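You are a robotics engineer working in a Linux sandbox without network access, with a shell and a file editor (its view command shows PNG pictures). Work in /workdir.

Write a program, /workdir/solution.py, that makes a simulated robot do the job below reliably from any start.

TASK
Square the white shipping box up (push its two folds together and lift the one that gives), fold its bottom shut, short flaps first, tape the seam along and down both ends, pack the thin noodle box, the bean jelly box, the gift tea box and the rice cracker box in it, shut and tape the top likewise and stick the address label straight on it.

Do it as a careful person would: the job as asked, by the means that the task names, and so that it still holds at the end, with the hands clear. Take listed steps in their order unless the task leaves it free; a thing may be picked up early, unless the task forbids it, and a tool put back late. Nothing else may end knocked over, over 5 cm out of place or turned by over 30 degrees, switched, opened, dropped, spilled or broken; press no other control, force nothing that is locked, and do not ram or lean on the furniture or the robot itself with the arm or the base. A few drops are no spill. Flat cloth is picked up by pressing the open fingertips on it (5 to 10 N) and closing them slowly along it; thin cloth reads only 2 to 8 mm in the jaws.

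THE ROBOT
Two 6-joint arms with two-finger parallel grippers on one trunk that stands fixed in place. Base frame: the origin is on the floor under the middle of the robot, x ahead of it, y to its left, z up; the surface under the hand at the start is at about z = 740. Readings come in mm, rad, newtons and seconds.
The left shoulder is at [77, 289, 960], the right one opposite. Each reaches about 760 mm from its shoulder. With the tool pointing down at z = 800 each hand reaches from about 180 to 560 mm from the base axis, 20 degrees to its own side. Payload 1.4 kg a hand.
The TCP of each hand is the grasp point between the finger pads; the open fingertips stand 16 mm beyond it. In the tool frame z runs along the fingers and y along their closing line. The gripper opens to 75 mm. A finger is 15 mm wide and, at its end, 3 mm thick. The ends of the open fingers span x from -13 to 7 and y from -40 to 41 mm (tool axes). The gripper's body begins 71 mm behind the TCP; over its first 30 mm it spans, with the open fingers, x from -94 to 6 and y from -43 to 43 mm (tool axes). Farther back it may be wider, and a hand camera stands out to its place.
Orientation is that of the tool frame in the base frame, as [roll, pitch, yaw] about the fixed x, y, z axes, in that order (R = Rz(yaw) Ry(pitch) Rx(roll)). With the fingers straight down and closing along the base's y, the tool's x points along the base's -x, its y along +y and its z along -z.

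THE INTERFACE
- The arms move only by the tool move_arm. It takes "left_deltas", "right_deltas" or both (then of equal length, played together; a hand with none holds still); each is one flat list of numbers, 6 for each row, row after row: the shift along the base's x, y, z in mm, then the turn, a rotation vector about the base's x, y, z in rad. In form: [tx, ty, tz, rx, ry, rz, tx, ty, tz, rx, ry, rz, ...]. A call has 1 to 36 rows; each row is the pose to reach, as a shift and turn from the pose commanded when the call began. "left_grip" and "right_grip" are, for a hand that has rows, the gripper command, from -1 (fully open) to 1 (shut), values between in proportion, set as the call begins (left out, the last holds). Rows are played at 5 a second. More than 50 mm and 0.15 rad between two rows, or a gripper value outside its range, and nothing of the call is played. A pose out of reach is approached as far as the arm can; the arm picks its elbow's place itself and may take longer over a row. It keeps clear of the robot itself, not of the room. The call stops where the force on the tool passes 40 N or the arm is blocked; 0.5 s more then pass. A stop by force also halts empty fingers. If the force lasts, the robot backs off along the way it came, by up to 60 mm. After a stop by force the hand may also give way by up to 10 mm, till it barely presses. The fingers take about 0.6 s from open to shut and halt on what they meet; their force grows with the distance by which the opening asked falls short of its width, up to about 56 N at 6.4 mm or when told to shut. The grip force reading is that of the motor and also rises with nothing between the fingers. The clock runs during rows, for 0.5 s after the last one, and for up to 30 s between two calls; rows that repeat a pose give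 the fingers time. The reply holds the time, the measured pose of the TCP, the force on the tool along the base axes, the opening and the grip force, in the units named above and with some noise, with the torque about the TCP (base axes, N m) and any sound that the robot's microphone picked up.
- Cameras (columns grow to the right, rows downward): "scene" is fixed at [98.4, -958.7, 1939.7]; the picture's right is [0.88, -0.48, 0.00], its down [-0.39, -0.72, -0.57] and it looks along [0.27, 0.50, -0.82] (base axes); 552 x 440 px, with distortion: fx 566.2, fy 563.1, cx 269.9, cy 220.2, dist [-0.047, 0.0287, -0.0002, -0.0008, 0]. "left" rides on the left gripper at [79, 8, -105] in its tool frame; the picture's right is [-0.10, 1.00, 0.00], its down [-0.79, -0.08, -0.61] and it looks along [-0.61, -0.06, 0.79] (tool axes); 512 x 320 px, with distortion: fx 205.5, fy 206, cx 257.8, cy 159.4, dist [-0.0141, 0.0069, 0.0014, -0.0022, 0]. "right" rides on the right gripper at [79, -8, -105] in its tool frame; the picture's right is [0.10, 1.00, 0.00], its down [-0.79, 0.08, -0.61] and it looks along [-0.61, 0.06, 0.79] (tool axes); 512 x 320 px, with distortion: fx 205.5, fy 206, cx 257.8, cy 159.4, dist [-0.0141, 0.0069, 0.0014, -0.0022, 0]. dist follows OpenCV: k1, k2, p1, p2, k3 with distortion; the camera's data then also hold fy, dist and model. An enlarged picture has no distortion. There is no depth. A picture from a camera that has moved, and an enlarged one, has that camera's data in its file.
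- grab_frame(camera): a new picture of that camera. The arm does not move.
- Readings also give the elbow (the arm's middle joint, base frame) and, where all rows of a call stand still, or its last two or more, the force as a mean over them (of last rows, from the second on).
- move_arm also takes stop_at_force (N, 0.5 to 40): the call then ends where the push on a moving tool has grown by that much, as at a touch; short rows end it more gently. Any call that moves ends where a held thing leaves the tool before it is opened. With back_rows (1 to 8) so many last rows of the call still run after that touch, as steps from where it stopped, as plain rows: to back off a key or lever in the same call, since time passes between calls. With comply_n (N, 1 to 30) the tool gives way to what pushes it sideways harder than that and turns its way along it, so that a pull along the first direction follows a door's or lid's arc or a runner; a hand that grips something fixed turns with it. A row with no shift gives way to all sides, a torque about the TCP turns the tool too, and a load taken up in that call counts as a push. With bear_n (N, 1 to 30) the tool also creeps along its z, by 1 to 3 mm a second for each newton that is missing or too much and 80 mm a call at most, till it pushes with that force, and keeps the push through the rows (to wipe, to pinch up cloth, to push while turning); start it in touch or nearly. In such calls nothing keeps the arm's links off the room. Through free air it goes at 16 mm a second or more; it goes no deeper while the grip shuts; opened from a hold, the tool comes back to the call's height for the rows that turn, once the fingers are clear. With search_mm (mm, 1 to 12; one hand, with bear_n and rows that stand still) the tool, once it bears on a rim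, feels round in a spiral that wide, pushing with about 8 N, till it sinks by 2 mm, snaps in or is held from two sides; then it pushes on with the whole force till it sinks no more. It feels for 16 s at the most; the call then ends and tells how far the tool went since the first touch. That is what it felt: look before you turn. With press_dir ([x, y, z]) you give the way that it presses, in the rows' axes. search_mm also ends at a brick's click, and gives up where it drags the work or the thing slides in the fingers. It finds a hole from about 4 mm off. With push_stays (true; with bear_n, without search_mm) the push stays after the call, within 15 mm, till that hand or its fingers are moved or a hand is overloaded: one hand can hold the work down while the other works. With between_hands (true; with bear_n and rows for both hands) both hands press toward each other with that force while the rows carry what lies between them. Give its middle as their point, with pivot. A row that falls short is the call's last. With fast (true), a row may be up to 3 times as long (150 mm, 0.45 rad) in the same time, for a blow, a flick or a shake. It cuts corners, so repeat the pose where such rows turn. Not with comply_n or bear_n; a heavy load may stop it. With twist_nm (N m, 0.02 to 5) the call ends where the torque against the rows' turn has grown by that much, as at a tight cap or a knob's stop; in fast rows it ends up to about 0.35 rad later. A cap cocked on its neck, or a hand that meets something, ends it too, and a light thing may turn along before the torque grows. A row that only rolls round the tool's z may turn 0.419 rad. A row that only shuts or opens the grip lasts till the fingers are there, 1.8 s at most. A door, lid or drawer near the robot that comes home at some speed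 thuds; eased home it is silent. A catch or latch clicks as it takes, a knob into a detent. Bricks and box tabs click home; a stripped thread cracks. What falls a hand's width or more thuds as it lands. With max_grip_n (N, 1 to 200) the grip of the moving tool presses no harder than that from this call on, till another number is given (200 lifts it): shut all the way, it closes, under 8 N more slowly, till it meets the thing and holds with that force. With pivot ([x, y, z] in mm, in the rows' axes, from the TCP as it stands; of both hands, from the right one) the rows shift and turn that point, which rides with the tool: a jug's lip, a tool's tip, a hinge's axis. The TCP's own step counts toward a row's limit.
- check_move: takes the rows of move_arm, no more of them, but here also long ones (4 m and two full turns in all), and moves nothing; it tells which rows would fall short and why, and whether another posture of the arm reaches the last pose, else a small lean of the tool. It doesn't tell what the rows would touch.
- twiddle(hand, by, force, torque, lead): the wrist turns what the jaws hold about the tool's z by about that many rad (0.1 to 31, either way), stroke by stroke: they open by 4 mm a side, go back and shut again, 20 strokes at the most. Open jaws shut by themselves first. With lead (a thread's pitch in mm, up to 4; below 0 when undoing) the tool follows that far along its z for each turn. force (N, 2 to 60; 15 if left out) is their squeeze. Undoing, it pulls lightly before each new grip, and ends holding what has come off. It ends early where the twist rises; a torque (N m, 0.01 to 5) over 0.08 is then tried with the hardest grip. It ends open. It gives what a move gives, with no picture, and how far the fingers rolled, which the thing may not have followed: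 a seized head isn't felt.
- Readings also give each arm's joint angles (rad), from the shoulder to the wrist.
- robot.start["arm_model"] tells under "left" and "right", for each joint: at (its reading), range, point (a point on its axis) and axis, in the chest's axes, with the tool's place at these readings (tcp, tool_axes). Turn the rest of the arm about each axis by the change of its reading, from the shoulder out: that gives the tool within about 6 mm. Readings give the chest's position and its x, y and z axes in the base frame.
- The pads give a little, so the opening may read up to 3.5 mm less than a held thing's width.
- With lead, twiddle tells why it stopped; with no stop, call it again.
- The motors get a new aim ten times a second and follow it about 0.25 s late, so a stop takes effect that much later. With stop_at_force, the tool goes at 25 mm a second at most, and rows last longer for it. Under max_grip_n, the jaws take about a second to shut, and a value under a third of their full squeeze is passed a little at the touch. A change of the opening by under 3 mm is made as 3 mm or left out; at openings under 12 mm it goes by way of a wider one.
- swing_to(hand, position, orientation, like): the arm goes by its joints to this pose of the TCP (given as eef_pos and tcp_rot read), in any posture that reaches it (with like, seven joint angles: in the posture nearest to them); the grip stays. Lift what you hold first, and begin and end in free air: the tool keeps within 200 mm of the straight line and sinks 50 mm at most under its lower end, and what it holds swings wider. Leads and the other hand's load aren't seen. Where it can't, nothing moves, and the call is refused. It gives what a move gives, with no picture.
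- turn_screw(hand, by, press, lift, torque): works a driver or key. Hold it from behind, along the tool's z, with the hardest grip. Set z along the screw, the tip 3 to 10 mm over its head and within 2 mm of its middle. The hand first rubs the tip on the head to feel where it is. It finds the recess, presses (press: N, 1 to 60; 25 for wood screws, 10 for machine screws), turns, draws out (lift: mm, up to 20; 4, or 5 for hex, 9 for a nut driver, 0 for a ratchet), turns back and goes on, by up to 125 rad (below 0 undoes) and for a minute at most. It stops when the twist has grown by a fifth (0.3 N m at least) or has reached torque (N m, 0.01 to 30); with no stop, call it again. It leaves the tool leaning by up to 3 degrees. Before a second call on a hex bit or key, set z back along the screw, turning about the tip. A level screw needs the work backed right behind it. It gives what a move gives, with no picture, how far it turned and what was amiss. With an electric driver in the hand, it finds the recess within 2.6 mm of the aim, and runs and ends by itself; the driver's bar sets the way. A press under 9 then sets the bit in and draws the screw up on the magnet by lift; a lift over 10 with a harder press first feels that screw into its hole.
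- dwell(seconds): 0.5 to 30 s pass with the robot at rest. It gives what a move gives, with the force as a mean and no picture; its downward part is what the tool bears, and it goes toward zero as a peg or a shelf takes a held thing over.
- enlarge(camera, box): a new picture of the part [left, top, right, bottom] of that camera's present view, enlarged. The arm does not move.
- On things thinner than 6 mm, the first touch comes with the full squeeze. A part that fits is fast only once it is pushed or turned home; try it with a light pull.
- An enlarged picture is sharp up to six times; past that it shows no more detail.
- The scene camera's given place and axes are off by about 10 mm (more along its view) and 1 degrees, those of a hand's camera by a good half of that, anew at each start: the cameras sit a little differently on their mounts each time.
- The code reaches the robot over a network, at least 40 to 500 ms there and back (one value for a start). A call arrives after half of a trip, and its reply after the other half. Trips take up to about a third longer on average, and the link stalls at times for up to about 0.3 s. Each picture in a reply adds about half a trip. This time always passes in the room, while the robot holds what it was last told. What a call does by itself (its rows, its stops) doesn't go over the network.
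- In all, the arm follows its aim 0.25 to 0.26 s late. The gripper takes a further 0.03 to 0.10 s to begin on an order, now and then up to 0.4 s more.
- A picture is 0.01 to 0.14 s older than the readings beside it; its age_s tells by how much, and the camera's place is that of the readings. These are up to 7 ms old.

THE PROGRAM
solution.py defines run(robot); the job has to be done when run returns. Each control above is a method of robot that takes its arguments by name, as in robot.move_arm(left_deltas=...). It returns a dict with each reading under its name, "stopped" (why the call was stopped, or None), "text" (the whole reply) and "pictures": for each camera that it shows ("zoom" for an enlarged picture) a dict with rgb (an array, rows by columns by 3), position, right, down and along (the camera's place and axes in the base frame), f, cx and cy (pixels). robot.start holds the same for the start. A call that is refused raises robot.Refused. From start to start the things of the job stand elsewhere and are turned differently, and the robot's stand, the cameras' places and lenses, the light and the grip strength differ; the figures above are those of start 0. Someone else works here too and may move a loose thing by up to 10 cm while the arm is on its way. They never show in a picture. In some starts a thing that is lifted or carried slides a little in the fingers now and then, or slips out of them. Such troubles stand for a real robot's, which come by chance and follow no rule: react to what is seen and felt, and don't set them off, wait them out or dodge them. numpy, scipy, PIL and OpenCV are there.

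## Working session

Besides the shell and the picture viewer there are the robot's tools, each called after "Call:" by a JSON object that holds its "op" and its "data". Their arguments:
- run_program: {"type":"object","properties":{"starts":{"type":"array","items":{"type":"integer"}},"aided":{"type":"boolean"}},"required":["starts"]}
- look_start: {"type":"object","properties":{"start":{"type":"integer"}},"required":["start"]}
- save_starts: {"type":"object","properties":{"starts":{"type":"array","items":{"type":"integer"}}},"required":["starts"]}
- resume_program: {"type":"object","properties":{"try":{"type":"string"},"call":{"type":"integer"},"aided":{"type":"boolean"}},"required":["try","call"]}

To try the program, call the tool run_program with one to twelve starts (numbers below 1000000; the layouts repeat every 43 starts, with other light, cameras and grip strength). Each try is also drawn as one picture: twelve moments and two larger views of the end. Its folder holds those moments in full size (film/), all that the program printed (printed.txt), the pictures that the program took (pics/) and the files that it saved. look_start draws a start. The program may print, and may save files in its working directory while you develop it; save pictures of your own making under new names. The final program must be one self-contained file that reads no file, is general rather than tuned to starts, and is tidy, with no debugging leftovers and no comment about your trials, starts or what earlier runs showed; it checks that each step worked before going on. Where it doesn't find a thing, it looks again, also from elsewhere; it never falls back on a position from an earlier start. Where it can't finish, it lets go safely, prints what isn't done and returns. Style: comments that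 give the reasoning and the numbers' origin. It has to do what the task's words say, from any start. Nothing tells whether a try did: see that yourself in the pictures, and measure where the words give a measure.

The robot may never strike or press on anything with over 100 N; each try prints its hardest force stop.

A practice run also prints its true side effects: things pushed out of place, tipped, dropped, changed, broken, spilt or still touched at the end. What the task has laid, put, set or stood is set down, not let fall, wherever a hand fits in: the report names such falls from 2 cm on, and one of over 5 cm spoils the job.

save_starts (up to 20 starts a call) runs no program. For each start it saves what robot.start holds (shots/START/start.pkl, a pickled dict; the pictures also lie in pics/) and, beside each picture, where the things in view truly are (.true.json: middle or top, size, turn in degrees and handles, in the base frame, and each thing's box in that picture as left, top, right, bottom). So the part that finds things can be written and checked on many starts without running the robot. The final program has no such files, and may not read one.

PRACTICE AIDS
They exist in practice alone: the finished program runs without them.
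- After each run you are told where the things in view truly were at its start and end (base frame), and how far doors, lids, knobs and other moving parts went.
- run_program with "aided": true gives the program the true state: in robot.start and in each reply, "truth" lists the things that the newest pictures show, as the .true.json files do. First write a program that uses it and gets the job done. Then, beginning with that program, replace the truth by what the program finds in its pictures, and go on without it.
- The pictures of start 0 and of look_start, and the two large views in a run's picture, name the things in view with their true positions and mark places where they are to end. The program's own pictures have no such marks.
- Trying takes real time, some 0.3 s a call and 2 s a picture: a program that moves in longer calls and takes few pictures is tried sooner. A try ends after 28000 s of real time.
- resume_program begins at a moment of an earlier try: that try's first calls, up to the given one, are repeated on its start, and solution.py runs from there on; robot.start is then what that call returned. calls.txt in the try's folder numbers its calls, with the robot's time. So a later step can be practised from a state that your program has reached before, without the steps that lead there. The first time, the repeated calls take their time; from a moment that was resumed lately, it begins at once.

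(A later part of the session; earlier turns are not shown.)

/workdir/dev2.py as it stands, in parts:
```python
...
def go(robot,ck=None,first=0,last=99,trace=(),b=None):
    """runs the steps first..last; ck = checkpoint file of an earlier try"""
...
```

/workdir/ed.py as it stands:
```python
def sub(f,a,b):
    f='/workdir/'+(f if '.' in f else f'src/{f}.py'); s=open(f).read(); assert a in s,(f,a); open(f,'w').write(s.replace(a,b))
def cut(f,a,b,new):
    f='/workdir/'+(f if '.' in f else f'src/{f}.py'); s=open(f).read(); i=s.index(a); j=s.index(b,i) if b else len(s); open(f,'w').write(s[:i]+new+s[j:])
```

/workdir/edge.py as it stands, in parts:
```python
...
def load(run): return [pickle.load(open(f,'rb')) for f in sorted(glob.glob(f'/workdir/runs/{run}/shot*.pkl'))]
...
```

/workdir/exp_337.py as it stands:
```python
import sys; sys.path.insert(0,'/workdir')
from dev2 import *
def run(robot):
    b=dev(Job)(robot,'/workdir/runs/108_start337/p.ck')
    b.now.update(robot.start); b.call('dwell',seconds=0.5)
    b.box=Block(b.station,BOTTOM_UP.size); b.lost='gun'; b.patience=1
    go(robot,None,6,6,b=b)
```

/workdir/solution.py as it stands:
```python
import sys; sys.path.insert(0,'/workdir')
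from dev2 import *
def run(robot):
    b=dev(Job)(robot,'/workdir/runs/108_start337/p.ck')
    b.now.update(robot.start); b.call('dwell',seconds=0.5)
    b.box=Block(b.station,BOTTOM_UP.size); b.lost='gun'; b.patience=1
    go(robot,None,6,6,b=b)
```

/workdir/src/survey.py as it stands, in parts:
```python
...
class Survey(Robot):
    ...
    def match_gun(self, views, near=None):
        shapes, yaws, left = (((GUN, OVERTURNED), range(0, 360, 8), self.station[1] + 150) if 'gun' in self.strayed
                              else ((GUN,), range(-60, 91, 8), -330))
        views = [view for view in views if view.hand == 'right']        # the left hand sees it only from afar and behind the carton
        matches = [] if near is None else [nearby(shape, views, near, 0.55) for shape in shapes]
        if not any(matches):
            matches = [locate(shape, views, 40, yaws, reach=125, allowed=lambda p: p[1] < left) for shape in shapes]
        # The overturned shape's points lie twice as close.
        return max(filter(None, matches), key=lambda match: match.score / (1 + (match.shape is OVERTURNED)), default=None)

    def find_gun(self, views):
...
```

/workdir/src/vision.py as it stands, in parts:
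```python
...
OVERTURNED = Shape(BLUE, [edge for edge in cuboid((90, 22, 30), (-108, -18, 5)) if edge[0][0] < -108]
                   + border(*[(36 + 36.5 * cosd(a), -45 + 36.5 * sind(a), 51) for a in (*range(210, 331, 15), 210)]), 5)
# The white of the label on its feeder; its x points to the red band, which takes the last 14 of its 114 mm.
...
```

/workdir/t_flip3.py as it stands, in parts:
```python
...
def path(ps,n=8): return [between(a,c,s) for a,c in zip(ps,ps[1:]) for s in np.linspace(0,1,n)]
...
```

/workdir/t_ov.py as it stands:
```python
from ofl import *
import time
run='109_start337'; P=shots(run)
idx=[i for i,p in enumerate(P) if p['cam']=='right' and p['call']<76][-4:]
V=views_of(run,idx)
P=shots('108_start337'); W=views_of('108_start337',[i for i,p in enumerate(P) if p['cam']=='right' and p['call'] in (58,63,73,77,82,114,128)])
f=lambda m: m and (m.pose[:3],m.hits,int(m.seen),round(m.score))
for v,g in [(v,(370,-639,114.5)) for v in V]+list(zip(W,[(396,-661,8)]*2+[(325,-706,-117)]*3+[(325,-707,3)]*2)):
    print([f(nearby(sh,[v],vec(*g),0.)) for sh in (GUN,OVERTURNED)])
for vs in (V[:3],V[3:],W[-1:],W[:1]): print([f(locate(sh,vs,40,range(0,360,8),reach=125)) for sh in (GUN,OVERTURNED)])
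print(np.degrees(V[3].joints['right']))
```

Call:
{"op": "resume_program", "data": {"try": "107_start337", "call": 283, "aided": true}}

```text
start 337: the program ran to its end; ended at 867 s after 108 calls; force stops 0; side effects: none; picture: runs/111_start337/film.png
truly, at the start (base frame, mm): white shipping box middle [390.0, -215.0, 742.0], turned -90.0 degrees; thin noodle box middle [458.0, 152.0, 754.0], turned -36.0 degrees; white shipping box inside top [345.0, -215.0, 828.0], turned -90.0 degrees; bean jelly box middle [335.0, -30.0, 755.0], turned 2.0 degrees; gift tea box middle [320.0, 48.0, 760.0], turned -2.0 degrees; rice cracker box middle [315.0, 130.0, 760.0], turned 1.0 degrees; address label middle [525.0, 0.0, 815.0], turned -90.0 degrees; white shipping box left wall middle [390.0, -180.0, 749.0], turned to 2.0 degrees (shut 90.0, open 0.0); white shipping box left bottom flap middle [300.0, -180.0, 749.0], turned to 0.0 degrees (shut 90.0, open 0.0); white shipping box front bottom flap middle [296.0, -215.0, 742.0], turned to 0.0 degrees (shut 90.0, open 0.0); white shipping box left top flap middle [480.0, -180.0, 749.0], turned to 0.0 degrees (shut 90.0, open 0.0); white shipping box front top flap middle [484.0, -215.0, 742.0], turned to 0.0 degrees (shut 90.0, open 0.0); white shipping box back wall middle [390.0, -385.0, 752.0], turned to 178.0 degrees (shut 90.0, open 0.0); white shipping box back bottom flap middle [296.0, -385.0, 752.0], turned to 0.0 degrees (shut 90.0, open 0.0); white shipping box back top flap middle [484.0, -385.0, 752.0], turned to 0.0 degrees (shut 90.0, open 0.0); white shipping box right wall middle [390.0, -420.0, 745.0], turned to 2.0 degrees (shut 90.0, open 0.0)
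truly, at the end (base frame, mm): white shipping box middle [492.0, -284.0, 876.0], turned 94.0 degrees; thin noodle box middle [458.0, 152.0, 754.0], turned -36.0 degrees; white shipping box inside top [406.0, -290.0, 921.0], turned 94.0 degrees; bean jelly box middle [335.0, -30.0, 755.0], turned 2.0 degrees; gift tea box middle [320.0, 48.0, 760.0], turned -2.0 degrees; rice cracker box middle [315.0, 130.0, 760.0], turned 1.0 degrees; address label middle [525.0, 0.0, 815.0], turned -90.0 degrees; white shipping box left wall middle [414.0, -409.0, 876.0], turned to 88.1 degrees (shut 90.0, open 0.0); white shipping box left bottom flap middle [413.0, -366.0, 923.0], turned to 90.0 degrees (shut 90.0, open 0.0); white shipping box back bottom flap middle [362.0, -288.0, 927.0], turned to 90.3 degrees (shut 90.0, open 0.0); white shipping box left top flap middle [414.0, -409.0, 787.0], turned to 0.0 degrees (shut 90.0, open 0.0); white shipping box front bottom flap middle [449.0, -287.0, 927.0], turned to 90.2 degrees (shut 90.0, open 0.0); white shipping box back wall middle [319.0, -291.0, 876.0], turned to 91.9 degrees (shut 90.0, open 0.0); blue tape gun middle [291.0, -743.0, 769.0], turned -1.0 degrees; white shipping box right bottom flap middle [398.0, -209.0, 923.0], turned to 90.0 degrees (shut 90.0, open 0.0); white shipping box back top flap middle [319.0, -291.0, 783.0], turned to 1.1 degrees (shut 90.0, open 0.0)
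truly, parts that move: white shipping box left wall turns from 90 (shut) to 0 (open) degrees: 2 at the start, 2 to 88.1 on the way, 88.1 at the end; white shipping box left bottom flap turns from 90 (shut) to 0 (open) degrees: 0 at the start, 0 to 90 on the way, 90 at the end; white shipping box front bottom flap turns from 90 (shut) to 0 (open) degrees: 0 at the start, 0 to 90.2 on the way, 90.2 at the end; white shipping box left top flap turns from 90 (shut) to 0 (open) degrees: 0 at the start, 0 to 0 on the way, 0 at the end; white shipping box front top flap turns from 90 (shut) to 0 (open) degrees: 0 at the start, 0 to 0.2 on the way, 0.2 at the end; white shipping box back wall turns from 90 (shut) to 0 (open) degrees: 178 at the start, 91.9 to 178 on the way, 91.9 at the end; white shipping box back bottom flap turns from 90 (shut) to 0 (open) degrees: 0 at the start, 0 to 90.3 on the way, 90.3 at the end; white shipping box back top flap turns from 90 (shut) to 0 (open) degrees: 0 at the start, 0 to 1.1 on the way, 1.1 at the end
```

```bash
cd /workdir && cp final_107.py solution.py; cut -c1-200 runs/111_start337/log.txt
```

```text
== 6 taping the bottom
[73 701s]    find the tape gun (array([ 371.5, -642.6,  114.6,    0. ]), 92, 122, 52)
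[73 701s] shift gun [ 371.5 -642.6  114.6] [ 325.5 -707.1  214.6] [-0.5 -0.  -0.8] 0.84 0
[75 730s]    find the tape gun (array([ 368.5, -644.9,  116.5,    0. ]), False, 22, 30, 13)
[78 732s]    last look [ 1.2  1.2 -0.2] 18 46 [ 1.2  1.2 -0.2] 0
[89 748s]    find the tape gun (array([ 330. , -715.2,  216.3,    0. ]), False, 21, 29, 12)
[89 748s] gun lies [ 330.  -715.2  216.3]
   ang  backB=90 backT=1 backW=92 frontB=90 frontT=0 leftB=90 leftT=0 leftW=88 ('box', [492.0, -259.0, 876.0], 98.0, 90)
      true gun ([340, -668, 767], -143, 176) expected  gap 63.3
[90 748s] shift gun [ 330.  -715.2  216.3] [ 307.2 -753.4 -121.4] [ 0.  0. -1.] -1.0 0
[92 754s]    find the tape gun (array([ 314.4, -726.3,  214.8,    0. ]), False, 40, 46, 26)
[92 754s] shift gun [ 314.4 -726.3  214.8] [ 307.2 -753.4 -121.4] [ 0.  0. -1.] -1.0 0
[94 756s]    find the tape gun (array([ 328.4, -714.4,  214.4,    0. ]), False, 41, 46, 27)
[94 756s] shift gun [ 328.4 -714.4  214.4] [ 307.2 -753.4 -121.4] [ 0.  0. -1.] -1.0 0
[96 758s]    find the tape gun (array([ 330.9, -715.2,  215. ,    0. ]), False, 44, 46, 30)
[99 760s]    last look [ 0.9 -1.6 -0.1] 39 46 [ 1.5 -1.9  0.2] -2
[110 774s]    find the tape gun (array([ 313.9, -751.6, -120.5,    0. ]), False, 44, 55, 27)
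[110 774s] gun lies [ 313.9 -751.6 -120.5]
   ang  backB=90 backT=1 backW=92 frontB=90 frontT=0 leftB=90 leftT=0 leftW=88 ('box', [492.0, -259.0, 876.0], 98.0, 90)
      true gun ([317, -716, 767], -119, 176) expected  gap 63.6
[113 776s]    find the tape gun (array([ 314.9, -759.2, -120.4,    0. ]), False, 37, 47, 18)
[118 780s]    last look [5.  7.  0.3] 27 36 [5.5 6.9 0.5] 3
[133 815s]    find the tape gun (array([ 295.9, -757.5,   -1.7,    0. ]), True, 42, 51, 27)
[133 815s] gun turned [ 295.9 -757.5   -1.7]
   ang  leftT=0 leftW=88 ('box', [492.0, -259.0, 876.0], 98.0, 90)
      true gun ([330, -744, 769], 1, 0) expected  gap 63.6
[134 815s] shift gun [ 295.9 -757.5   -1.7] [ 257.2 -753.4   -3. ] [ 0.  0. -1.] -1.0 0
[136 821s]    find the tape gun (array([ 297.7, -755.7,   -1.5,    0. ]), True, 42, 49, 27)
[139 823s]    last look [ 1.3 -0.2  0.6] 33 38 [ 1.3 -0.2  0.6] 0
[150 836s]    find the tape gun (array([ 258.8, -754.1,   -3.2,    0. ]), True, 39, 44, 26)
[150 836s] gun lies [ 258.8 -754.1   -3.2]
   ang  leftT=0 leftW=88 ('box', [492.0, -259.0, 876.0], 98.0, 90)
      true gun ([291, -743, 769], -1, 0) expected  gap 63.3
[152 839s] box
   ang  backB=90 backT=1 backW=92 frontB=90 frontT=0 leftB=90 leftT=0 leftW=88 rightB=90 rightW=88 ('box', [492.0, -259.0, 876.0], 98.0, 90)
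      true box [ 405.5 -268.5  876. ] 98.3
[155 839s]    find the carton (array([ 382.9, -286.2,  -84.5,    0. ]), 157, 391, 26)
[155 839s] turn_by -5.47 [40, 0]
[158 860s] box
   ang  backB=90 backT=1 backW=92 frontB=90 leftB=90 leftT=0 leftW=88 rightB=90 ('box', [492.0, -284.0, 876.0], 94.0, 90)
[161 860s]    find the carton (array([ 384.3, -307.1,  -88.5,    0. ]), 153, 382, 29)
[163 860s]    brown [0.01, 0.0]
[163 860s]    brown [0.5, 0.49]
[163 860s]    brown [0.43, 0.43, 0.45, 0.45, 0.46, 0.46, 0.16]
[163 860s]    brown [0.43, 0.43, 0.42, 0.42, 0.42, 0.42, 0.41]
[163 860s] strip False True True True
   ang  backB=90 backT=1 backW=92 frontB=90 leftB=90 leftT=0 leftW=88 rightB=90 ('box', [492.0, -284.0, 876.0], 94.0, 90)
CRASH AttributeError("Can't get local object 'colour.<locals>.channel'") attempt:312 <lambda>:298 tape:315
GAVE UP
```

View /workdir/runs/111_start337/film.png

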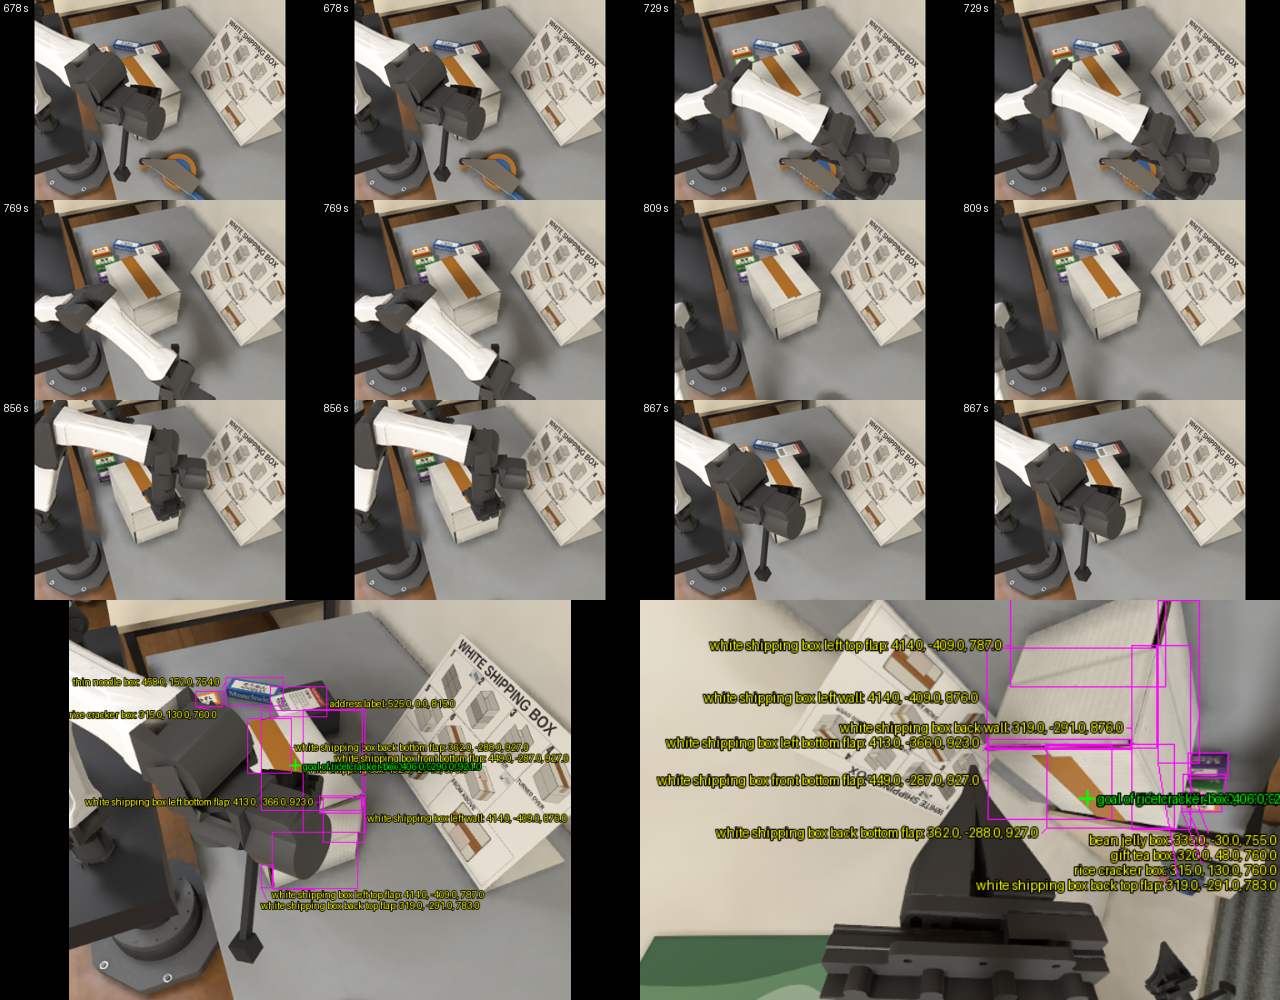

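```bash
cd /workdir && cat dev2.py; sed -n 128,150p src/vision.py; sed -n 255,335p src/steps3.py; sed -n 205,347p src/steps2.py
```

```text
"""development wrapper for the src modules"""
import sys; sys.path.insert(0,'/workdir/src')
from steps3 import *
import glob, pickle, os, time, traceback
np.set_printoptions(precision=1,suppress=True,linewidth=220)
_log=[None]
def log(*a):
    if _log[0] is None: _log[0]=open('log.txt','a')
    print(*a,file=_log[0],flush=True)
def dev(Base):
  class Dev(Base):
    def __init__(s,robot,state=None):
        if state is None: s.calls=0; s.truth={}; Base.__init__(s,robot); s.see(robot.start); s.scene=robot.start['pictures']['scene']
        else:
            s.__dict__.update(uneven=0.,aside=np.zeros(3),attempts=dict.fromkeys(GOODS,0),unsure=set(),aims=cycle((0,5,-5)),box=None,slant=None,label_laid=False,held={},lost=None,strayed=set(),stacks={1:7.,-1:7.}); s.__dict__.update(pickle.load(open(state,'rb'))); s.robot=robot; s.gun_lies=GUN; s.stacks={{1:'far',-1:'near'}.get(k,k):v for k,v in s.stacks.items()}
        s.shots=0
    def see(s,r):
        s.fresh=set()
        for t in r.get('truth') or []: k=t['name'].replace('white shipping ',''); s.truth[k]=t; s.fresh.add(k)
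    def call(s,name,**a):
        r=Base.call(s,name,**a); s.calls+=1; s.see(r)
        for l in r['text'].split('\n'):
            if l.startswith('heard') or 'out of reach' in l: log('   ~',l,'call',s.calls)
        if name=='move_arm':
            with open('moves.txt','a') as f:
                w=[x for x in traceback.extract_stack() if '/src/steps' in x.filename or 'survey' in x.filename][-1:]
                print(s.calls,s.now['clock'],*[f'{x.name}:{x.lineno}' for x in w],*[f"{h[0]} tip={s.tip(h)} d={s.read_pose(h)[0]-s.told[h][0]-a[h+'_deltas'][-6:-3]} F={s.force(h)} g={s.gap(h)}" for h in HANDS if h+'_deltas' in a],r['stopped'] or '',file=f)
        if name in ('grab_frame','enlarge'):
            pic=dict(r['pictures']['zoom' if name=='enlarge' else a['camera']]); pic['cam']=a['camera']
            pic['tag']='>'.join(f.name for f in traceback.extract_stack()[:-1] if '/src/' in f.filename and f.name not in ('look','<listcomp>'))[-40:]
            pic['state']={k:v for k,v in s.now.items() if k not in ('pictures','arm_model')}; pic['truth']=dict(s.truth); pic['fresh']=s.fresh; pic['error']={h:s.arm[h].error for h in HANDS}; pic['load']={h:s.arm[h].load for h in HANDS}; pic['call']=s.calls
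            pickle.dump(pic,open(f'shot{s.shots:03d}.pkl','wb')); s.shots+=1
        return r
    trace=()
    def move(s,*a,**k):
        Base.move(s,*a,**k)
        w=traceback.extract_stack()[-2]
        if w.name in s.trace: s.note(f'{w.name}:{w.lineno}',*[f"{h[0]} {s.tip(h)} e={s.pose(h)[0]-s.goal(h)[0]}" for h in HANDS if h in k],truth=True)
    def failed(s,e):
        log('FAILED',repr(e)[:260],' '.join(f'{f.name}:{f.lineno}' for f in traceback.extract_tb(e.__traceback__) if '/src/' in f.filename))
        s.note('end',truth=True); s.shot(); s.fails=getattr(s,'fails',0)+1
        if s.fails>s.patience: raise SystemError('enough')
    patience=6
    def save(s,name):
        pickle.dump({k:v for k,v in s.__dict__.items() if k!='robot'},open(name+'.ck','wb')); log('## checkpoint',name,'call',s.calls,'t',s.now['clock'])
    def note(s,*a,truth=False,look=False,zoom=None):
        log(f"[{s.calls} {s.now['clock']:.0f}s]",*[round(x,2) if isinstance(x,float) else x for x in a])
        if look: s.look(look)
        if truth:
            s.zoom(zoom if zoom is not None else vec(*getattr(s,'station',(400,-250))[:2],820),520); s.angles(); s.tell(a[0])
    def tell(s,tag):
        T=s.truth; g=lambda k:(np.int32(T[k].get('centre',T[k].get('top'))).tolist(),int(T[k]['yaw']),T[k].get('tilt')) if k in s.fresh else None
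        if 'gun' in tag:
            log('      true gun',g('blue tape gun'),'expected',s.pose('right')[0]+s.pose('right')[1]@TAPING.in_tool(29*Z) if s.arm['right'].load[0] else '','gap',s.gap('right'))
        if tag=='packed': log('      true',[g(k) for k in GOODS])
        if tag in('band','label off'): log('      true label',g('address label'))
        if tag in('box','flat','pinch','top'):
            P=lambda k:vec(*T[k]['centre']); F=s.fresh
            if {'box left wall','box right wall'}<=F: log('      true box',(P('box left wall')+P('box right wall'))/2,round(heading(P('box right wall')-P('box left wall')),1))
    def rep(s,tag='',hs=HANDS):
        for h in ([hs] if isinstance(hs,str) else hs):
            p,R=s.pose(h); g,G=s.goal(h)
            log(f"{tag} t={s.now['clock']} {h[0]} tip={s.tip(h)} e={p-g} er={np.degrees(logm(R@G.T))} F={s.force(h)} g={s.gap(h)}")
    def shot(s,cam='scene'): s.call('grab_frame',camera=cam)
    def zoom(s,p,size=300):
        c=s.scene; d=np.array(p)-c['position']; z=d@c['along']; u=c['cx']+c['f']*(d@c['right'])/z; v=c['cy']+c['f']*(d@c['down'])/z; k=size/2*c['f']/z
        s.call('enlarge',camera='scene',box=[int(x) for x in (max(0,u-k*1.25),max(0,v-k),min(552,u+k*1.25),min(440,v+k))])
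    def angles(s,tag=''):
        log('   ang',tag,' '.join(f"{k.replace('box ','').replace(' flap','').replace(' bottom','B').replace(' top','T').replace(' wall','W')}={t['now']:.0f}" for k,t in sorted(s.truth.items()) if 'now' in t and k in s.fresh),
            *[(k,t.get('centre',t.get('top')),t['yaw'],t.get('tilt')) for k,t in s.truth.items() if k in s.fresh and k=='box'])
  return Dev
def auto(robot,last=99,trace=(),first=None):
    """goes on from whichever checkpoint s<k> has the present clock"""
    if robot.start['clock']<1: return go(robot,None,0,last,trace)
    for f in sorted(glob.glob('/workdir/runs/*/s[0-9]*.ck'),reverse=True):
        n=pickle.load(open(f,'rb'))['now']
        if abs(n['clock']-robot.start['clock'])<3 and all(np.abs(np.subtract(n[h+'_joint angles'],robot.start[h+'_joint angles'])).max()<0.006 for h in HANDS) and abs(n['chest position'][0]-robot.start['chest position'][0])<0.5:
            log('from',f); return go(robot,f[len('/workdir/runs/'):-3],first if first is not None else int(os.path.basename(f)[1:-3])+1,last,trace)
    log('no checkpoint')
def go(robot,ck=None,first=0,last=99,trace=(),b=None):
    """runs the steps first..last; ck = checkpoint file of an earlier try"""
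    b=b or dev(Job)(robot,ck and f'/workdir/runs/{ck}.ck'); b.trace=trace
    for k,(name,step) in enumerate(b.steps()):
        if first<=k<=last:
            log('==',k,name)
            try: ok=b.attempt(name,step)
            except Exception as e: log('CRASH',repr(e)[:200],' '.join(f'{f.name}:{f.lineno}' for f in traceback.extract_tb(e.__traceback__) if '/src/' in f.filename)); ok=False
            if not ok: log('GAVE UP'); return b
            b.save(f's{k}')
    log('DONE'); return b
def resumed(robot,run):
    """the checkpoint of that run whose clock is the present one"""
    for f in glob.glob(f'/workdir/runs/{run}/*.ck'):
        if abs(pickle.load(open(f,'rb'))['now']['clock']-robot.start['clock'])<3: return f[len('/workdir/runs/'):-3]
        found = np.flatnonzero(seen & (b > 0.025) & (b >= np.maximum(a, c)))
        return found, (pixels + offset[:, None] * normal)[found], normal[found], b[found], seen.sum()


class Shape:
    """A thing's edges as points in its own frame, whose origin lies `floor` mm over the table.

    An edge is (start, end, normal of one face, normal of the other, direction into the thing). It is seen where
    just one of the faces looks at the camera, and there the channel rises into the thing."""
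    wide_shears = (0,)
    sunk = 0                    # how far off its height may seem to be (mm)

    def __init__(self, channel, edges, step, leans=1, floor=0.0):
        self.channel, self.leans, self.floor, rows = channel, leans, floor, []
        for a, b, *directions in np.array(edges, float):
            n = max(1, round(np.linalg.norm(b - a) / step))
            rows += [(a + (b - a) * (k + 0.5) / n, unit(b - a), *directions) for k in range(n)]
        self.rows = np.array(rows).transpose(1, 0, 2)

    def at(self, pose):
        """pose: x, y, yaw and, if given, shear, height, roll and pitch (mm, degrees)."""
        x, y, yaw, shear, height, roll, pitch = np.r_[pose, np.zeros(7 - len(pose))]
        frame = np.eye(3)
        slant, self.slant, self.label_laid = self.slant, None, True
        # The far end droops and lands first; the hand then draws back as it sinks, so that the label lies down taut.
        self.move(left=[self.on_lid(slant, *w, across) for w in ((-21, 58), (-30, 40), (-36, 25), (-39, 12))], speed=30)
        label = part_of(self.box.pose, (0, BESIDE), self.box.size)
        self.swing(right=self.on_label(label, 45, 70)[:2], grip={'right': -0.3})
        self.move(right=[self.on_label(label, along, *w) for along in (45, 15, 5) for w in ((13,), (0, 6), (0, 6), (13,))][:-1], speed=60)
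        self.grip('left', 0.75, max_grip_n=200)
        p, R = self.goal('left')
        self.move(left=(p - 29 * R[:, 2] + 3 * Z, R), speed=25)
        self.move(left=(p - 29 * R[:, 2] + 60 * (label.v + Z), R), speed=80)
        self.rest('left')
        self.move(right=[self.on_label(label, 5, 0), self.on_label(label, 5, 70)], speed=60)
        self.rest()

    def smooth_label(self):
        """Dabs the label down from end to end, along its edges and along its middle; a stroke would drag the carton."""
        self.find_box(SHUT)
        guess = part_of(self.box.pose, (0, BESIDE), self.box.size).pose
        label = Block(self.find('the label on the carton', lambda views: around(BAND, views, guess, 0.5), self.look()).pose, self.box.size)
        self.note('band', label.pose, self.box.pose, (label.c - self.box.c) @ self.box.v, truth=True)  #dev
        self.swing(right=self.on_label(label, 50, 60)[:2])
        for grip, places in ((-0.55, range(48, -49, -24)), (0.5, range(-48, 49, 24))):
            self.move(right=self.on_label(label, places[0], 15), grip={'right': grip}, hold=2)
            self.move(right=[self.on_label(label, along, *w) for along in places for w in ((10,), (0,), (0, 6), (0, 6), (0,), (10,))], speed=60)
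        self.move(right=self.on_label(label, 48, 80))
        self.note('band', truth=True)  #dev
        self.rest()
        if abs(label.yaw - self.box.yaw) > 8:
            print('The label is not quite straight.')

    def return_gun(self):
        """Lays the gun where it was, or as near to that as the arm reaches."""
        inward = unit(self.arm['right'].base[:2] - self.home[:2])
        self.shift_gun([self.home + [*(nearer * inward), -turned] for nearer, turned in ((0, 0), (10, 8), (20, 12), (28, 18))])

    def steps(self):
        """Each step starts from what it sees, so that it can be taken up again after trouble."""
        return [('finding the things', self.survey),
                ('making room', self.make_room),
                ('squaring the box', self.square),
                ('standing it up', self.stand_up),
                ('setting it straight', lambda: self.square_up(STANDING)),
                ('folding the bottom shut', lambda: self.fold_flaps(BOTTOM_UP)),
                ('taping the bottom', lambda: self.tape(BOTTOM_UP)),
                ('turning the box over', self.turn_over),
                ('packing', self.pack),
                ('setting it straight again', lambda: self.square_up(OPEN)),
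                ('folding the top shut', lambda: self.fold_flaps(SHUT)),
                ('taping the top', lambda: self.tape(SHUT)),
                ('laying the label on', self.lay_label),
                ('smoothing it down', self.smooth_label),
                ('putting the tape gun back', self.return_gun)]

    def attempt(self, name, step):
        """Tries a step up to four times. Returns whether it is done; either way the hands end empty and clear."""
        for tries_left in (3, 2, 1, 0):
            try:
                step()
                return True
            except Trouble as trouble:
                print(f'Trouble with {name}: {trouble}')
                self.failed(trouble)  #dev
            if not tries_left:
                self.slant = None                                       # the label is let go, too
            for _ in range(3):
                try:
                    self.recover()
                    break
                except Trouble as trouble:
                    print(f'Trouble with letting go: {trouble}')
                    self.failed(trouble)  #dev
        return False


def run(robot):
    job = Job(robot)
    steps = job.steps()
    while steps and job.attempt(*steps[0]):
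        steps.pop(0)
    if steps:
        print('Not done: ' + ', '.join(name for name, _ in steps) + '.')

    def hold_flaps(self, taped):
        """Puts the left hand on the seam, where it also keeps the carton from sliding under the gun."""
        if not taped:
            return self.press_flaps()
        at = Flaps(self.box)
        self.swing(left=self.in_reach('left', at.on_both(55)), grip={'left': 0})
        self.move(left=[at.on_both(0), at.on_both(0, 20)], speed=80)
        return True

    # ------------------------------------------------------------ taping

    def fetch_gun(self):
        for _ in range(4):
            if self.gun_lies is OVERTURNED or self.room('right', [TAPING.lying(self.gun)]) < 0:
                self.shift_gun([self.parking])
            if self.take_gun(TAPING):
                self.arm['right'].works_at = TAPING.in_tool(TAPING.ROLLER)
                self.move(right=self.above('right', TAPING.lying(self.gun), 175), speed=80)
                return
        raise Trouble('the tape gun cannot be picked up')

    def park_gun(self):
        self.bring_gun(TAPING, self.parking)
        self.rest('right')

    def stroke(self):
        """Lays tape from about 50 mm down the right end over the top, to 25 mm short of the left end, and cuts it."""
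        box, at = self.box, Flaps(self.box)
        u, end = box.u, -95
        gun = lambda along, up, lean, push=0 * Z: TAPING.rolling(box.at(along, 0, up), u, lean, push)
        self.swing(right=gun(190, -30, 25)[:2])
        self.note('gun up', truth=True, look='right')  #dev
        low = -52 if box.size[2] > 150 else -47                         # on the shut carton, clear of the bottom's tape
        self.move(right=gun(150, low, 25), speed=60)
        self.settle(right=gun(150, low, 25)[:2])
        self.move(right=gun(134, low, 25), speed=30)
        # 6.5 N make the tape stick, 9 N would tip the carton; the roller goes wide round the corner so as not to catch it.
        self.move(right=[gun(134, low, 25, -6.5 * u), gun(134, -5, 25, -6.5 * u), gun(134, 8, 25, -4 * u), gun(132, 22, 25, -1 * u)], speed=25)
        self.move(right=[gun(118, 22, 15), gun(108, 17, 10), gun(105, 14, 5, -5 * Z), gun(20, 12, 0, -7 * Z)], speed=35)
        self.move(left=[at.on_both(0), at.on_both(35), at.on_both(50, along=-220)])
        self.rest('left')
        self.move(right=gun(end, 12, 0, -7 * Z), speed=40)
        self.move(right=[gun(end, 12, lean, -6 * Z) for lean in (15, 25, 32, 38)], spin=0.25, hold=2)     # tipping it cuts the tape
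        self.move(right=[gun(end, 12, 35), gun(end, 60, 20), gun(220, 60, 15)], speed=120)

    def turn_by(self, by):
        """Turns the carton and slides it to the station, pinched between the fingertips by two opposite walls.

        The left hand's wall has to face between 55 and 152 degrees, or the arms cross; so the turn may fall short of `by`."""
        box = self.box
        n = max((box.u, box.v, -box.u, -box.v), key=lambda d: d @ turn(Z, 107 if by < 0 else 80) @ X)
        by = max(by, 55 - heading(n))
        half = LONG / 2 + 2 if abs(n @ box.u) > 0.9 else WIDE / 2 + 4
        # The tips' friction turns the empty carton. The packed one takes about 0.45 N m, so they also push toward the leading corners.
        pinch, lever = (6, 0) if self.goods else (9, np.clip(-by / 8, -1, 1) * half / 5)
        shift = Block(self.station, box.size).c - box.c

        def at(h, lean, s, off=0.0, up=0.0, push=0.0):
            out = turn(Z, s * by) @ n * -SIDE[h]
            p = box.at(0, 0, -22) + s * shift + half * out + lever * cross(out, Z)
            p, R = against(p, out, self.outward(h, p, lean, None if h == 'left' else -out), box.at(0)[2])
            return p + off * out + up * Z, R, -push * out

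        def way(h, lean):
            return ([at(h, lean, 0, 18, 50), at(h, lean, 0, 18), at(h, lean, 0, -3)] + [at(h, lean, s, push=pinch) for s in np.linspace(0, 1, 7)]
                    + [at(h, lean, 1), at(h, lean, 1, 18), at(h, lean, 1, 18, 50)])

        ways = {h: way(h, *self.choose(h, lambda lean: way(h, lean), [(lean,) for lean in leans]))
                for h, leans in (('left', (40, 50, 60, 70)), ('right', (0, 10, 20, 30, 40)))}
        self.note('turn_by', by, [round(np.degrees(np.arccos(-w[0][1][2, 2]))) for w in ways.values()])  #dev
        self.swing(**{h: w[0][:2] for h, w in ways.items()}, grip={'left': 1, 'right': 1})
        self.move(**{h: w[1:] for h, w in ways.items()}, speed=70)
        self.rest()
        self.box = Block((*self.station[:2], box.yaw + by), box.size)

    def spin(self, state, yaw, further=0, slack=1.0):
        """Brings the carton to the station at this yaw, clockwise unless it is just past it, and by `further` degrees more."""
        self.box = Block((*self.box.pose[:2], yaw + further + wrap(self.box.yaw - yaw - 60, 180) + 60), state.size)
        for attempt in range(8):
            self.find_box(state, WALLS[state])
            by, allowed = yaw - self.box.yaw, slack * (1 + attempt / 6)
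            if abs(by) < 4.5 * allowed and np.linalg.norm(self.box.pose[:2] - self.station[:2]) < 14 * allowed:
                return
            self.turn_by(by)
        raise Trouble('the carton does not turn as it should')

    def taped(self):
        """Where the hands at rest see tape: down the right end, on the right and left halves of the seam, and down the left end."""
        box, views = self.box, self.look()

        def brown(places, normal):
            points = np.array([[box.at(along, across, up) for across in (-13, 13)] for along, up in places])
            samples = [view.sample(BROWN, points) for view in views if (view.place - points[0, 0]) @ normal > 20]
            strongest = np.fmax.reduce(np.concatenate(samples + [np.full((len(places), 1), np.nan)], 1), 1)
            self.note('   brown', np.round(strongest, 2).tolist())  #dev
            return not (strongest < 0.15).any()                         # what is hidden counts for nothing

        ends = [brown([(side * 123.5, up) for up in (-12, -28)], side * box.u) for side in (1, -1)]
        halves = [brown([(side * along, 0) for along in range(0, 111, 18)], Z) for side in (1, -1)]
        return ends[0], halves[0], halves[1], ends[1]

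    def tape(self, state):
        """The gun reaches only the right end, so the seam gets two overlapping strips, with a half turn between them."""
        self.shift_gun([self.parking])
        further = 0
        for _ in range(8):
            self.spin(state, -90, further)
            right_end, right, left, left_end = self.taped()
            self.note('strip', right_end, right, left, left_end, truth=True)  #dev
            self.save(f'strip{state.size[2]:.0f}_{self.calls}')  #dev
            further = 180 * (right_end and right)
            if further and left and left_end:
                return
            if not further and self.hold_flaps(left):
                self.fetch_gun()
                self.stroke()
                self.park_gun()
        raise Trouble('the tape does not stick all along the seam')

    # ------------------------------------------------------------ turning over

    def stand_up(self):
        """From the tube to standing on its top flaps, the bottom flaps up."""
        biases = cycle((5, 2.5, 7))                                     # about 4 mm off either way, the pinch shears the tube
        for attempt in range(8):
            if self.find_box(TUBE, STANDING) is STANDING:
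                return
            if self.shear > 7 + attempt:                                # the fingertips would slide on its leaning ends
                self.square_again()
            elif self.box.at(LONG / 2, -33)[0] < 300:                   # the right hand's camera would meet the robot
                self.tumble((15, 65), 68, 65, 15, self.uneven + 3)      # hardly lifted, it only slides back to the station
            else:
                self.tumble((-33, 35), 193, 168, -50, self.uneven + 0.5 * self.shear + next(biases))
        raise Trouble('the carton does not stand up')

    def turn_over(self):
        for _ in range(6):
            state = self.find_box(BOTTOM_UP, LYING, OPEN)
            if state is OPEN:
                return
            self.tumble(*(((-60, 117), 200, 148, 15) if state is BOTTOM_UP else ((3, 40), 113, 92, -48)))
        raise Trouble('the carton does not tip over')
```

```bash
cd /workdir && python3 - <<'E'
from ed import *
sub('dev2.py',"if k!='robot'}","if k not in('robot','gun_lies')}")
sub('vision',"210)]), 5)","210)]), 4)")
sub('vision',"self.channel, self.leans, self.floor, rows = channel, leans, floor, []","self.channel, self.step, self.leans, self.floor, rows = channel, step, leans, floor, []")
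sub('survey',"""        # The overturned shape's points lie twice as close.
        return max(filter(None, matches), key=lambda match: match.score / (1 + (match.shape is OVERTURNED)), default=None)
""","""        return max(filter(None, matches), key=lambda match: match.score * match.shape.step, default=None)     # by length of edge
""")
sub('exp_337.py',"go(robot,None,6,6,b=b)","go(robot,None,6,14,b=b)")
sub('exp_337.py',"b.patience=1","b.patience=4")
E
python3 t_ov.py; cp exp_337.py solution.py; python3 -c "
import pickle,sys; sys.path.insert(0,'src'); import steps3
d=pickle.load(open('runs/108_start337/p.ck','rb')); print(d.keys()); print({k:v.pose for k,v in d['goods'].items()}, d['label'], d['home'], d['strayed'])"
```

```text
[None, (array([ 370.8, -642.1,  114.6]), 56, 66, 35)]
[None, (array([ 374.8, -648.7,  115.8]), 28, 35, 17)]
[None, (array([ 371.9, -640.7,  115.3]), 31, 41, 18)]
[None, (array([ 386.1, -642.4,  115.9]), 40, 58, 22)]
[(array([ 396.2, -661.5,    8. ]), 41, 46, 27), (array([ 421.2, -658.5,    7.4]), 49, 58, 32)]
[(array([ 394.9, -660.9,    8.3]), 30, 39, 18), (array([ 421.6, -657.5,    7.5]), 45, 58, 27)]
[(array([ 325.2, -706.1, -116.7]), 42, 44, 29), (array([ 316. , -724.1, -117. ]), 49, 58, 31)]
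[(array([ 324.6, -706.4, -116.4]), 33, 41, 21), (array([ 314.4, -727.9, -117. ]), 29, 61, 11)]
[(array([ 323.8, -707.9, -116.3]), 36, 52, 20), (array([ 323.6, -714.9, -116.2]), 53, 58, 35)]
[(array([ 313.5, -711.9,    2.1]), 26, 53, 10), (array([ 334.6, -710. ,    3.1]), 72, 86, 46)]
[(array([ 325.6, -713.7,   -1.3]), 23, 42, 10), (array([ 327.3, -716.8,   -0.3]), 54, 58, 36)]
[(array([ 364. , -634.8,  115.4]), 32, 96, 2), (array([ 371.1, -641.4,  114.5]), 103, 146, 56)]
[(array([ 377.9, -634.9,  117.3]), 12, 36, 1), (array([ 386.2, -642.3,  115.9]), 40, 58, 22)]
[(array([ 325.8, -713.6,   -1.3]), 23, 41, 10), (array([ 327.3, -716.7,  359.8]), 54, 58, 36)]
[(array([ 396.5, -661.4,    8. ]), 40, 44, 27), (array([ 232. , -719.2,  187.3]), 57, 58, 40)]
[-46.8  60.7  30.9  67.8  93.6  17.4]
dict_keys(['calls', 'truth', 'now', 'arm', 'aim', 'told', 'push', 'unsure', 'box', 'held', 'slant', 'lost', 'strayed', 'stacks', 'attempts', 'aside', 'label_laid', 'fresh', 'scene', 'shots', 'trace', 'flat', 'edge', 'free_to', 'gun', 'home', 'label', 'goods', 'station', 'parking'])
{'thin noodle box': array([463.41322252, 132.979497  , 141.18047189]), 'bean jelly box': array([328.2307912 , -44.25002612, 180.08028024]), 'gift tea box': array([316.85586422,  34.20819389,  -4.26559296]), 'rice cracker box': array([316.48711967, 117.4422891 ,  -1.51666099])} [514.08548061 -24.05269125  -2.92003864] [ 393.79616276 -660.78837418    8.27551032] {'gun'}
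```

Call:
{"op": "resume_program", "data": {"try": "107_start337", "call": 283, "aided": true}}

```text
start 337: the program ran to its end; ended at 1893 s after 663 calls; force stops 0; side effects: none; picture: runs/112_start337/film.png
truly, at the start (base frame, mm): white shipping box middle [390.0, -215.0, 742.0], turned -90.0 degrees; thin noodle box middle [458.0, 152.0, 754.0], turned -36.0 degrees; white shipping box inside top [345.0, -215.0, 828.0], turned -90.0 degrees; bean jelly box middle [335.0, -30.0, 755.0], turned 2.0 degrees; gift tea box middle [320.0, 48.0, 760.0], turned -2.0 degrees; rice cracker box middle [315.0, 130.0, 760.0], turned 1.0 degrees; address label middle [525.0, 0.0, 815.0], turned -90.0 degrees; white shipping box left wall middle [390.0, -180.0, 749.0], turned to 2.0 degrees (shut 90.0, open 0.0); white shipping box left bottom flap middle [300.0, -180.0, 749.0], turned to 0.0 degrees (shut 90.0, open 0.0); white shipping box front bottom flap middle [296.0, -215.0, 742.0], turned to 0.0 degrees (shut 90.0, open 0.0); white shipping box left top flap middle [480.0, -180.0, 749.0], turned to 0.0 degrees (shut 90.0, open 0.0); white shipping box front top flap middle [484.0, -215.0, 742.0], turned to 0.0 degrees (shut 90.0, open 0.0); white shipping box back wall middle [390.0, -385.0, 752.0], turned to 178.0 degrees (shut 90.0, open 0.0); white shipping box back bottom flap middle [296.0, -385.0, 752.0], turned to 0.0 degrees (shut 90.0, open 0.0); white shipping box back top flap middle [484.0, -385.0, 752.0], turned to 0.0 degrees (shut 90.0, open 0.0); white shipping box right wall middle [390.0, -420.0, 745.0], turned to 2.0 degrees (shut 90.0, open 0.0)
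truly, at the end (base frame, mm): white shipping box middle [437.0, -348.0, 792.0], turned 176.0 degrees; address label middle [444.0, -218.0, 845.0], turned -94.0 degrees; blue tape gun middle [422.0, -644.0, 769.0], turned 10.0 degrees; white shipping box front top flap middle [440.0, -305.0, 843.0], turned to 90.1 degrees (shut 90.0, open 0.0); white shipping box right top flap middle [362.0, -255.0, 839.0], turned to 89.9 degrees (shut 90.0, open 0.0); white shipping box left top flap middle [519.0, -269.0, 839.0], turned to 89.9 degrees (shut 90.0, open 0.0); white shipping box right wall middle [319.0, -253.0, 792.0], turned to 88.1 degrees (shut 90.0, open 0.0); white shipping box front bottom flap middle [440.0, -305.0, 742.0], turned to 90.0 degrees (shut 90.0, open 0.0); white shipping box back top flap middle [441.0, -218.0, 843.0], turned to 90.1 degrees (shut 90.0, open 0.0); white shipping box left wall middle [562.0, -270.0, 792.0], turned to 88.1 degrees (shut 90.0, open 0.0); white shipping box back wall middle [444.0, -175.0, 792.0], turned to 91.9 degrees (shut 90.0, open 0.0)
truly, parts that move: white shipping box left wall turns from 90 (shut) to 0 (open) degrees: 2 at the start, 2 to 88.1 on the way, 88.1 at the end; white shipping box left bottom flap turns from 90 (shut) to 0 (open) degrees: 0 at the start, 0 to 90 on the way, 89.7 at the end; white shipping box front bottom flap turns from 90 (shut) to 0 (open) degrees: 0 at the start, 0 to 90.2 on the way, 90 at the end; white shipping box left top flap turns from 90 (shut) to 0 (open) degrees: 0 at the start, 0 to 103.5 on the way, 89.9 at the end; white shipping box front top flap turns from 90 (shut) to 0 (open) degrees: 0 at the start, -1.7 to 90.3 on the way, 90.1 at the end; white shipping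 box back wall turns from 90 (shut) to 0 (open) degrees: 178 at the start, 91.9 to 178 on the way, 91.9 at the end; white shipping box back bottom flap turns from 90 (shut) to 0 (open) degrees: 0 at the start, 0 to 90.3 on the way, 90 at the end; white shipping box back top flap turns from 90 (shut) to 0 (open) degrees: 0 at the start, 0 to 90.3 on the way, 90.1 at the end
Trouble with taping the bottom: stopped in row 5 (right hand): the held thing left the tool; the commanded pose is now the measured one
```

```bash
cd /workdir && cp final_107.py solution.py; grep -E "tape gun|FAILED|==|DONE|strip |gun turned" runs/112_start337/log.txt | grep -v checkpoint | cut -c1-140; cat proof.py; cat ends.py
```

```text
== 6 taping the bottom
[73 700s]    find the tape gun (array([ 371.3, -642.6,  114.7,    0. ]), 115, 147, 68)
[75 733s]    find the tape gun (array([ 368.2, -644.8,  116.5,    0. ]), False, 30, 38, 18)
[90 753s]    find the tape gun (array([ 338.3, -717.8,  217. ,    0. ]), False, 30, 40, 17)
[93 758s]    find the tape gun (array([ 320.7, -728.4,  215.2,    0. ]), False, 50, 58, 32)
[95 760s]    find the tape gun (array([ 335.5, -719.1,  215.4,    0. ]), False, 51, 58, 33)
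[97 762s]    find the tape gun (array([ 338. , -718.2,  216.2,    0. ]), False, 54, 58, 36)
[111 779s]    find the tape gun (array([ 313.4, -756. , -120.8,    0. ]), False, 55, 62, 36)
[114 781s]    find the tape gun (array([ 311.3, -760.8, -121.6,    0. ]), False, 38, 53, 19)
FAILED Trouble('stopped in row 5 (right hand): the held thing left the tool; the commanded pose is now the measured one') attempt:312 <lambd
[144 823s]    find the tape gun (array([ 342.3, -764.7,  238.9,    0. ]), 90, 148, 45)
[146 847s]    find the tape gun (array([ 359.1, -766.9,  234.8,    0. ]), False, 64, 76, 36)
[148 849s]    find the tape gun (array([ 356.5, -767.7,  234.5,    0. ]), False, 70, 81, 35)
[164 866s]    find the tape gun (array([ 312.6, -749.1, -120.7,    0. ]), False, 53, 58, 35)
[167 868s]    find the tape gun (array([ 312.7, -755.6, -120.7,    0. ]), False, 41, 55, 18)
[187 908s]    find the tape gun (array([ 297.9, -762.9,    0.3,    0. ]), True, 38, 53, 22)
[187 908s] gun turned [ 297.9 -762.9    0.3]
[190 914s]    find the tape gun (array([ 299.1, -761. ,   -0.7,    0. ]), True, 45, 55, 28)
[205 930s]    find the tape gun (array([ 259.6, -761.8,   -3. ,    0. ]), True, 40, 46, 26)
[218 954s] strip False False True True
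[223 972s]    find the tape gun (array([ 259. , -763.2,   -2.4,    0. ]), True, 41, 49, 26)
[256 1042s] strip True True True True
== 7 turning the box over
== 8 packing
== 9 setting it straight again
== 10 folding the top shut
== 11 taping the top
[519 1453s] strip False False False False
[529 1489s]    find the tape gun (array([ 262.3, -756.2,   -2.9,    0. ]), True, 40, 48, 26)
[562 1558s] strip True True True False
[594 1639s] strip False True True True
[599 1658s]    find the tape gun (array([ 255.7, -757.3,   -2.9,    0. ]), True, 40, 49, 25)
[632 1728s] strip True True True True
== 12 laying the label on
== 13 smoothing it down
== 14 putting the tape gun back
[700 1871s]    find the tape gun (array([ 272.7, -759.3,   -3.3,    0. ]), True, 43, 56, 26)
[702 1873s]    find the tape gun (array([ 274.5, -758.6,   -3. ,    0. ]), True, 42, 48, 28)
[717 1890s]    find the tape gun (array([ 392.9, -660.9,    8.2,    0. ]), True, 43, 46, 29)
DONE
# proof.py RUN starts...: per try, the program's own last views: tape check (left,right), label (left,right), cropped
import sys,glob,re,os
from PIL import Image, ImageDraw
run=sys.argv[1]; rows=[]
for s in sys.argv[2:]:
    d=f'runs/{run}_start{s}/pics'
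    fs=sorted((int(os.path.basename(f).split('_')[0]),f) for f in glob.glob(d+'/*.png'))
    n={k:f for k,f in fs}
    pairs=[k for k,f in fs if 'left' in f and 'right' in n.get(k+1,'')]
    trip=[k for k in pairs if k+2 in pairs and k+4 in pairs]
    rows.append((s,[n[trip[-1]],n[trip[-1]+1],n[pairs[-1]],n[pairs[-1]+1]]))
W,H=400,250
S=Image.new('RGB',(W*4,H*len(rows)))
for i,(s,fs) in enumerate(rows):
    for j,f in enumerate(fs):
        im=Image.open(f).convert('RGB')
        im=im.crop((200,0,512,195) if 'right' in f else (0,40,312,235)).resize((W,H),Image.LANCZOS)
        ImageDraw.Draw(im).text((4,4),s+' '+os.path.basename(f),fill=(255,0,0)); S.paste(im,(j*W,i*H))
S.save('v/a.png')
# ends.py RUN [starts]: the end view (last film frame) of each try, on one sheet
import sys,glob,re
from PIL import Image, ImageDraw
run=sys.argv[1]; want=sys.argv[2:]
ds=sorted(glob.glob(f'runs/{run}_start*'),key=lambda d:int(d.split('start')[1]))
ds=[d for d in ds if not want or d.split('start')[1] in want]
W,H=480,384; K=4 if len(ds)>6 else 3
S=Image.new('RGB',(W*K,H*((len(ds)+K-1)//K)))
for i,d in enumerate(ds):
    im=Image.open(sorted(glob.glob(d+'/film/*'))[-1]).convert('RGB'); w,h=im.size
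    im=im.crop((int(w/2-h*.625),0,int(w/2+h*.625),h)).resize((W,H),Image.LANCZOS)
    ImageDraw.Draw(im).text((4,4),d.split('start')[1],fill=(255,255,0))
    S.paste(im,(i%K*W,i//K*H))
S.save('v/a.png')
```

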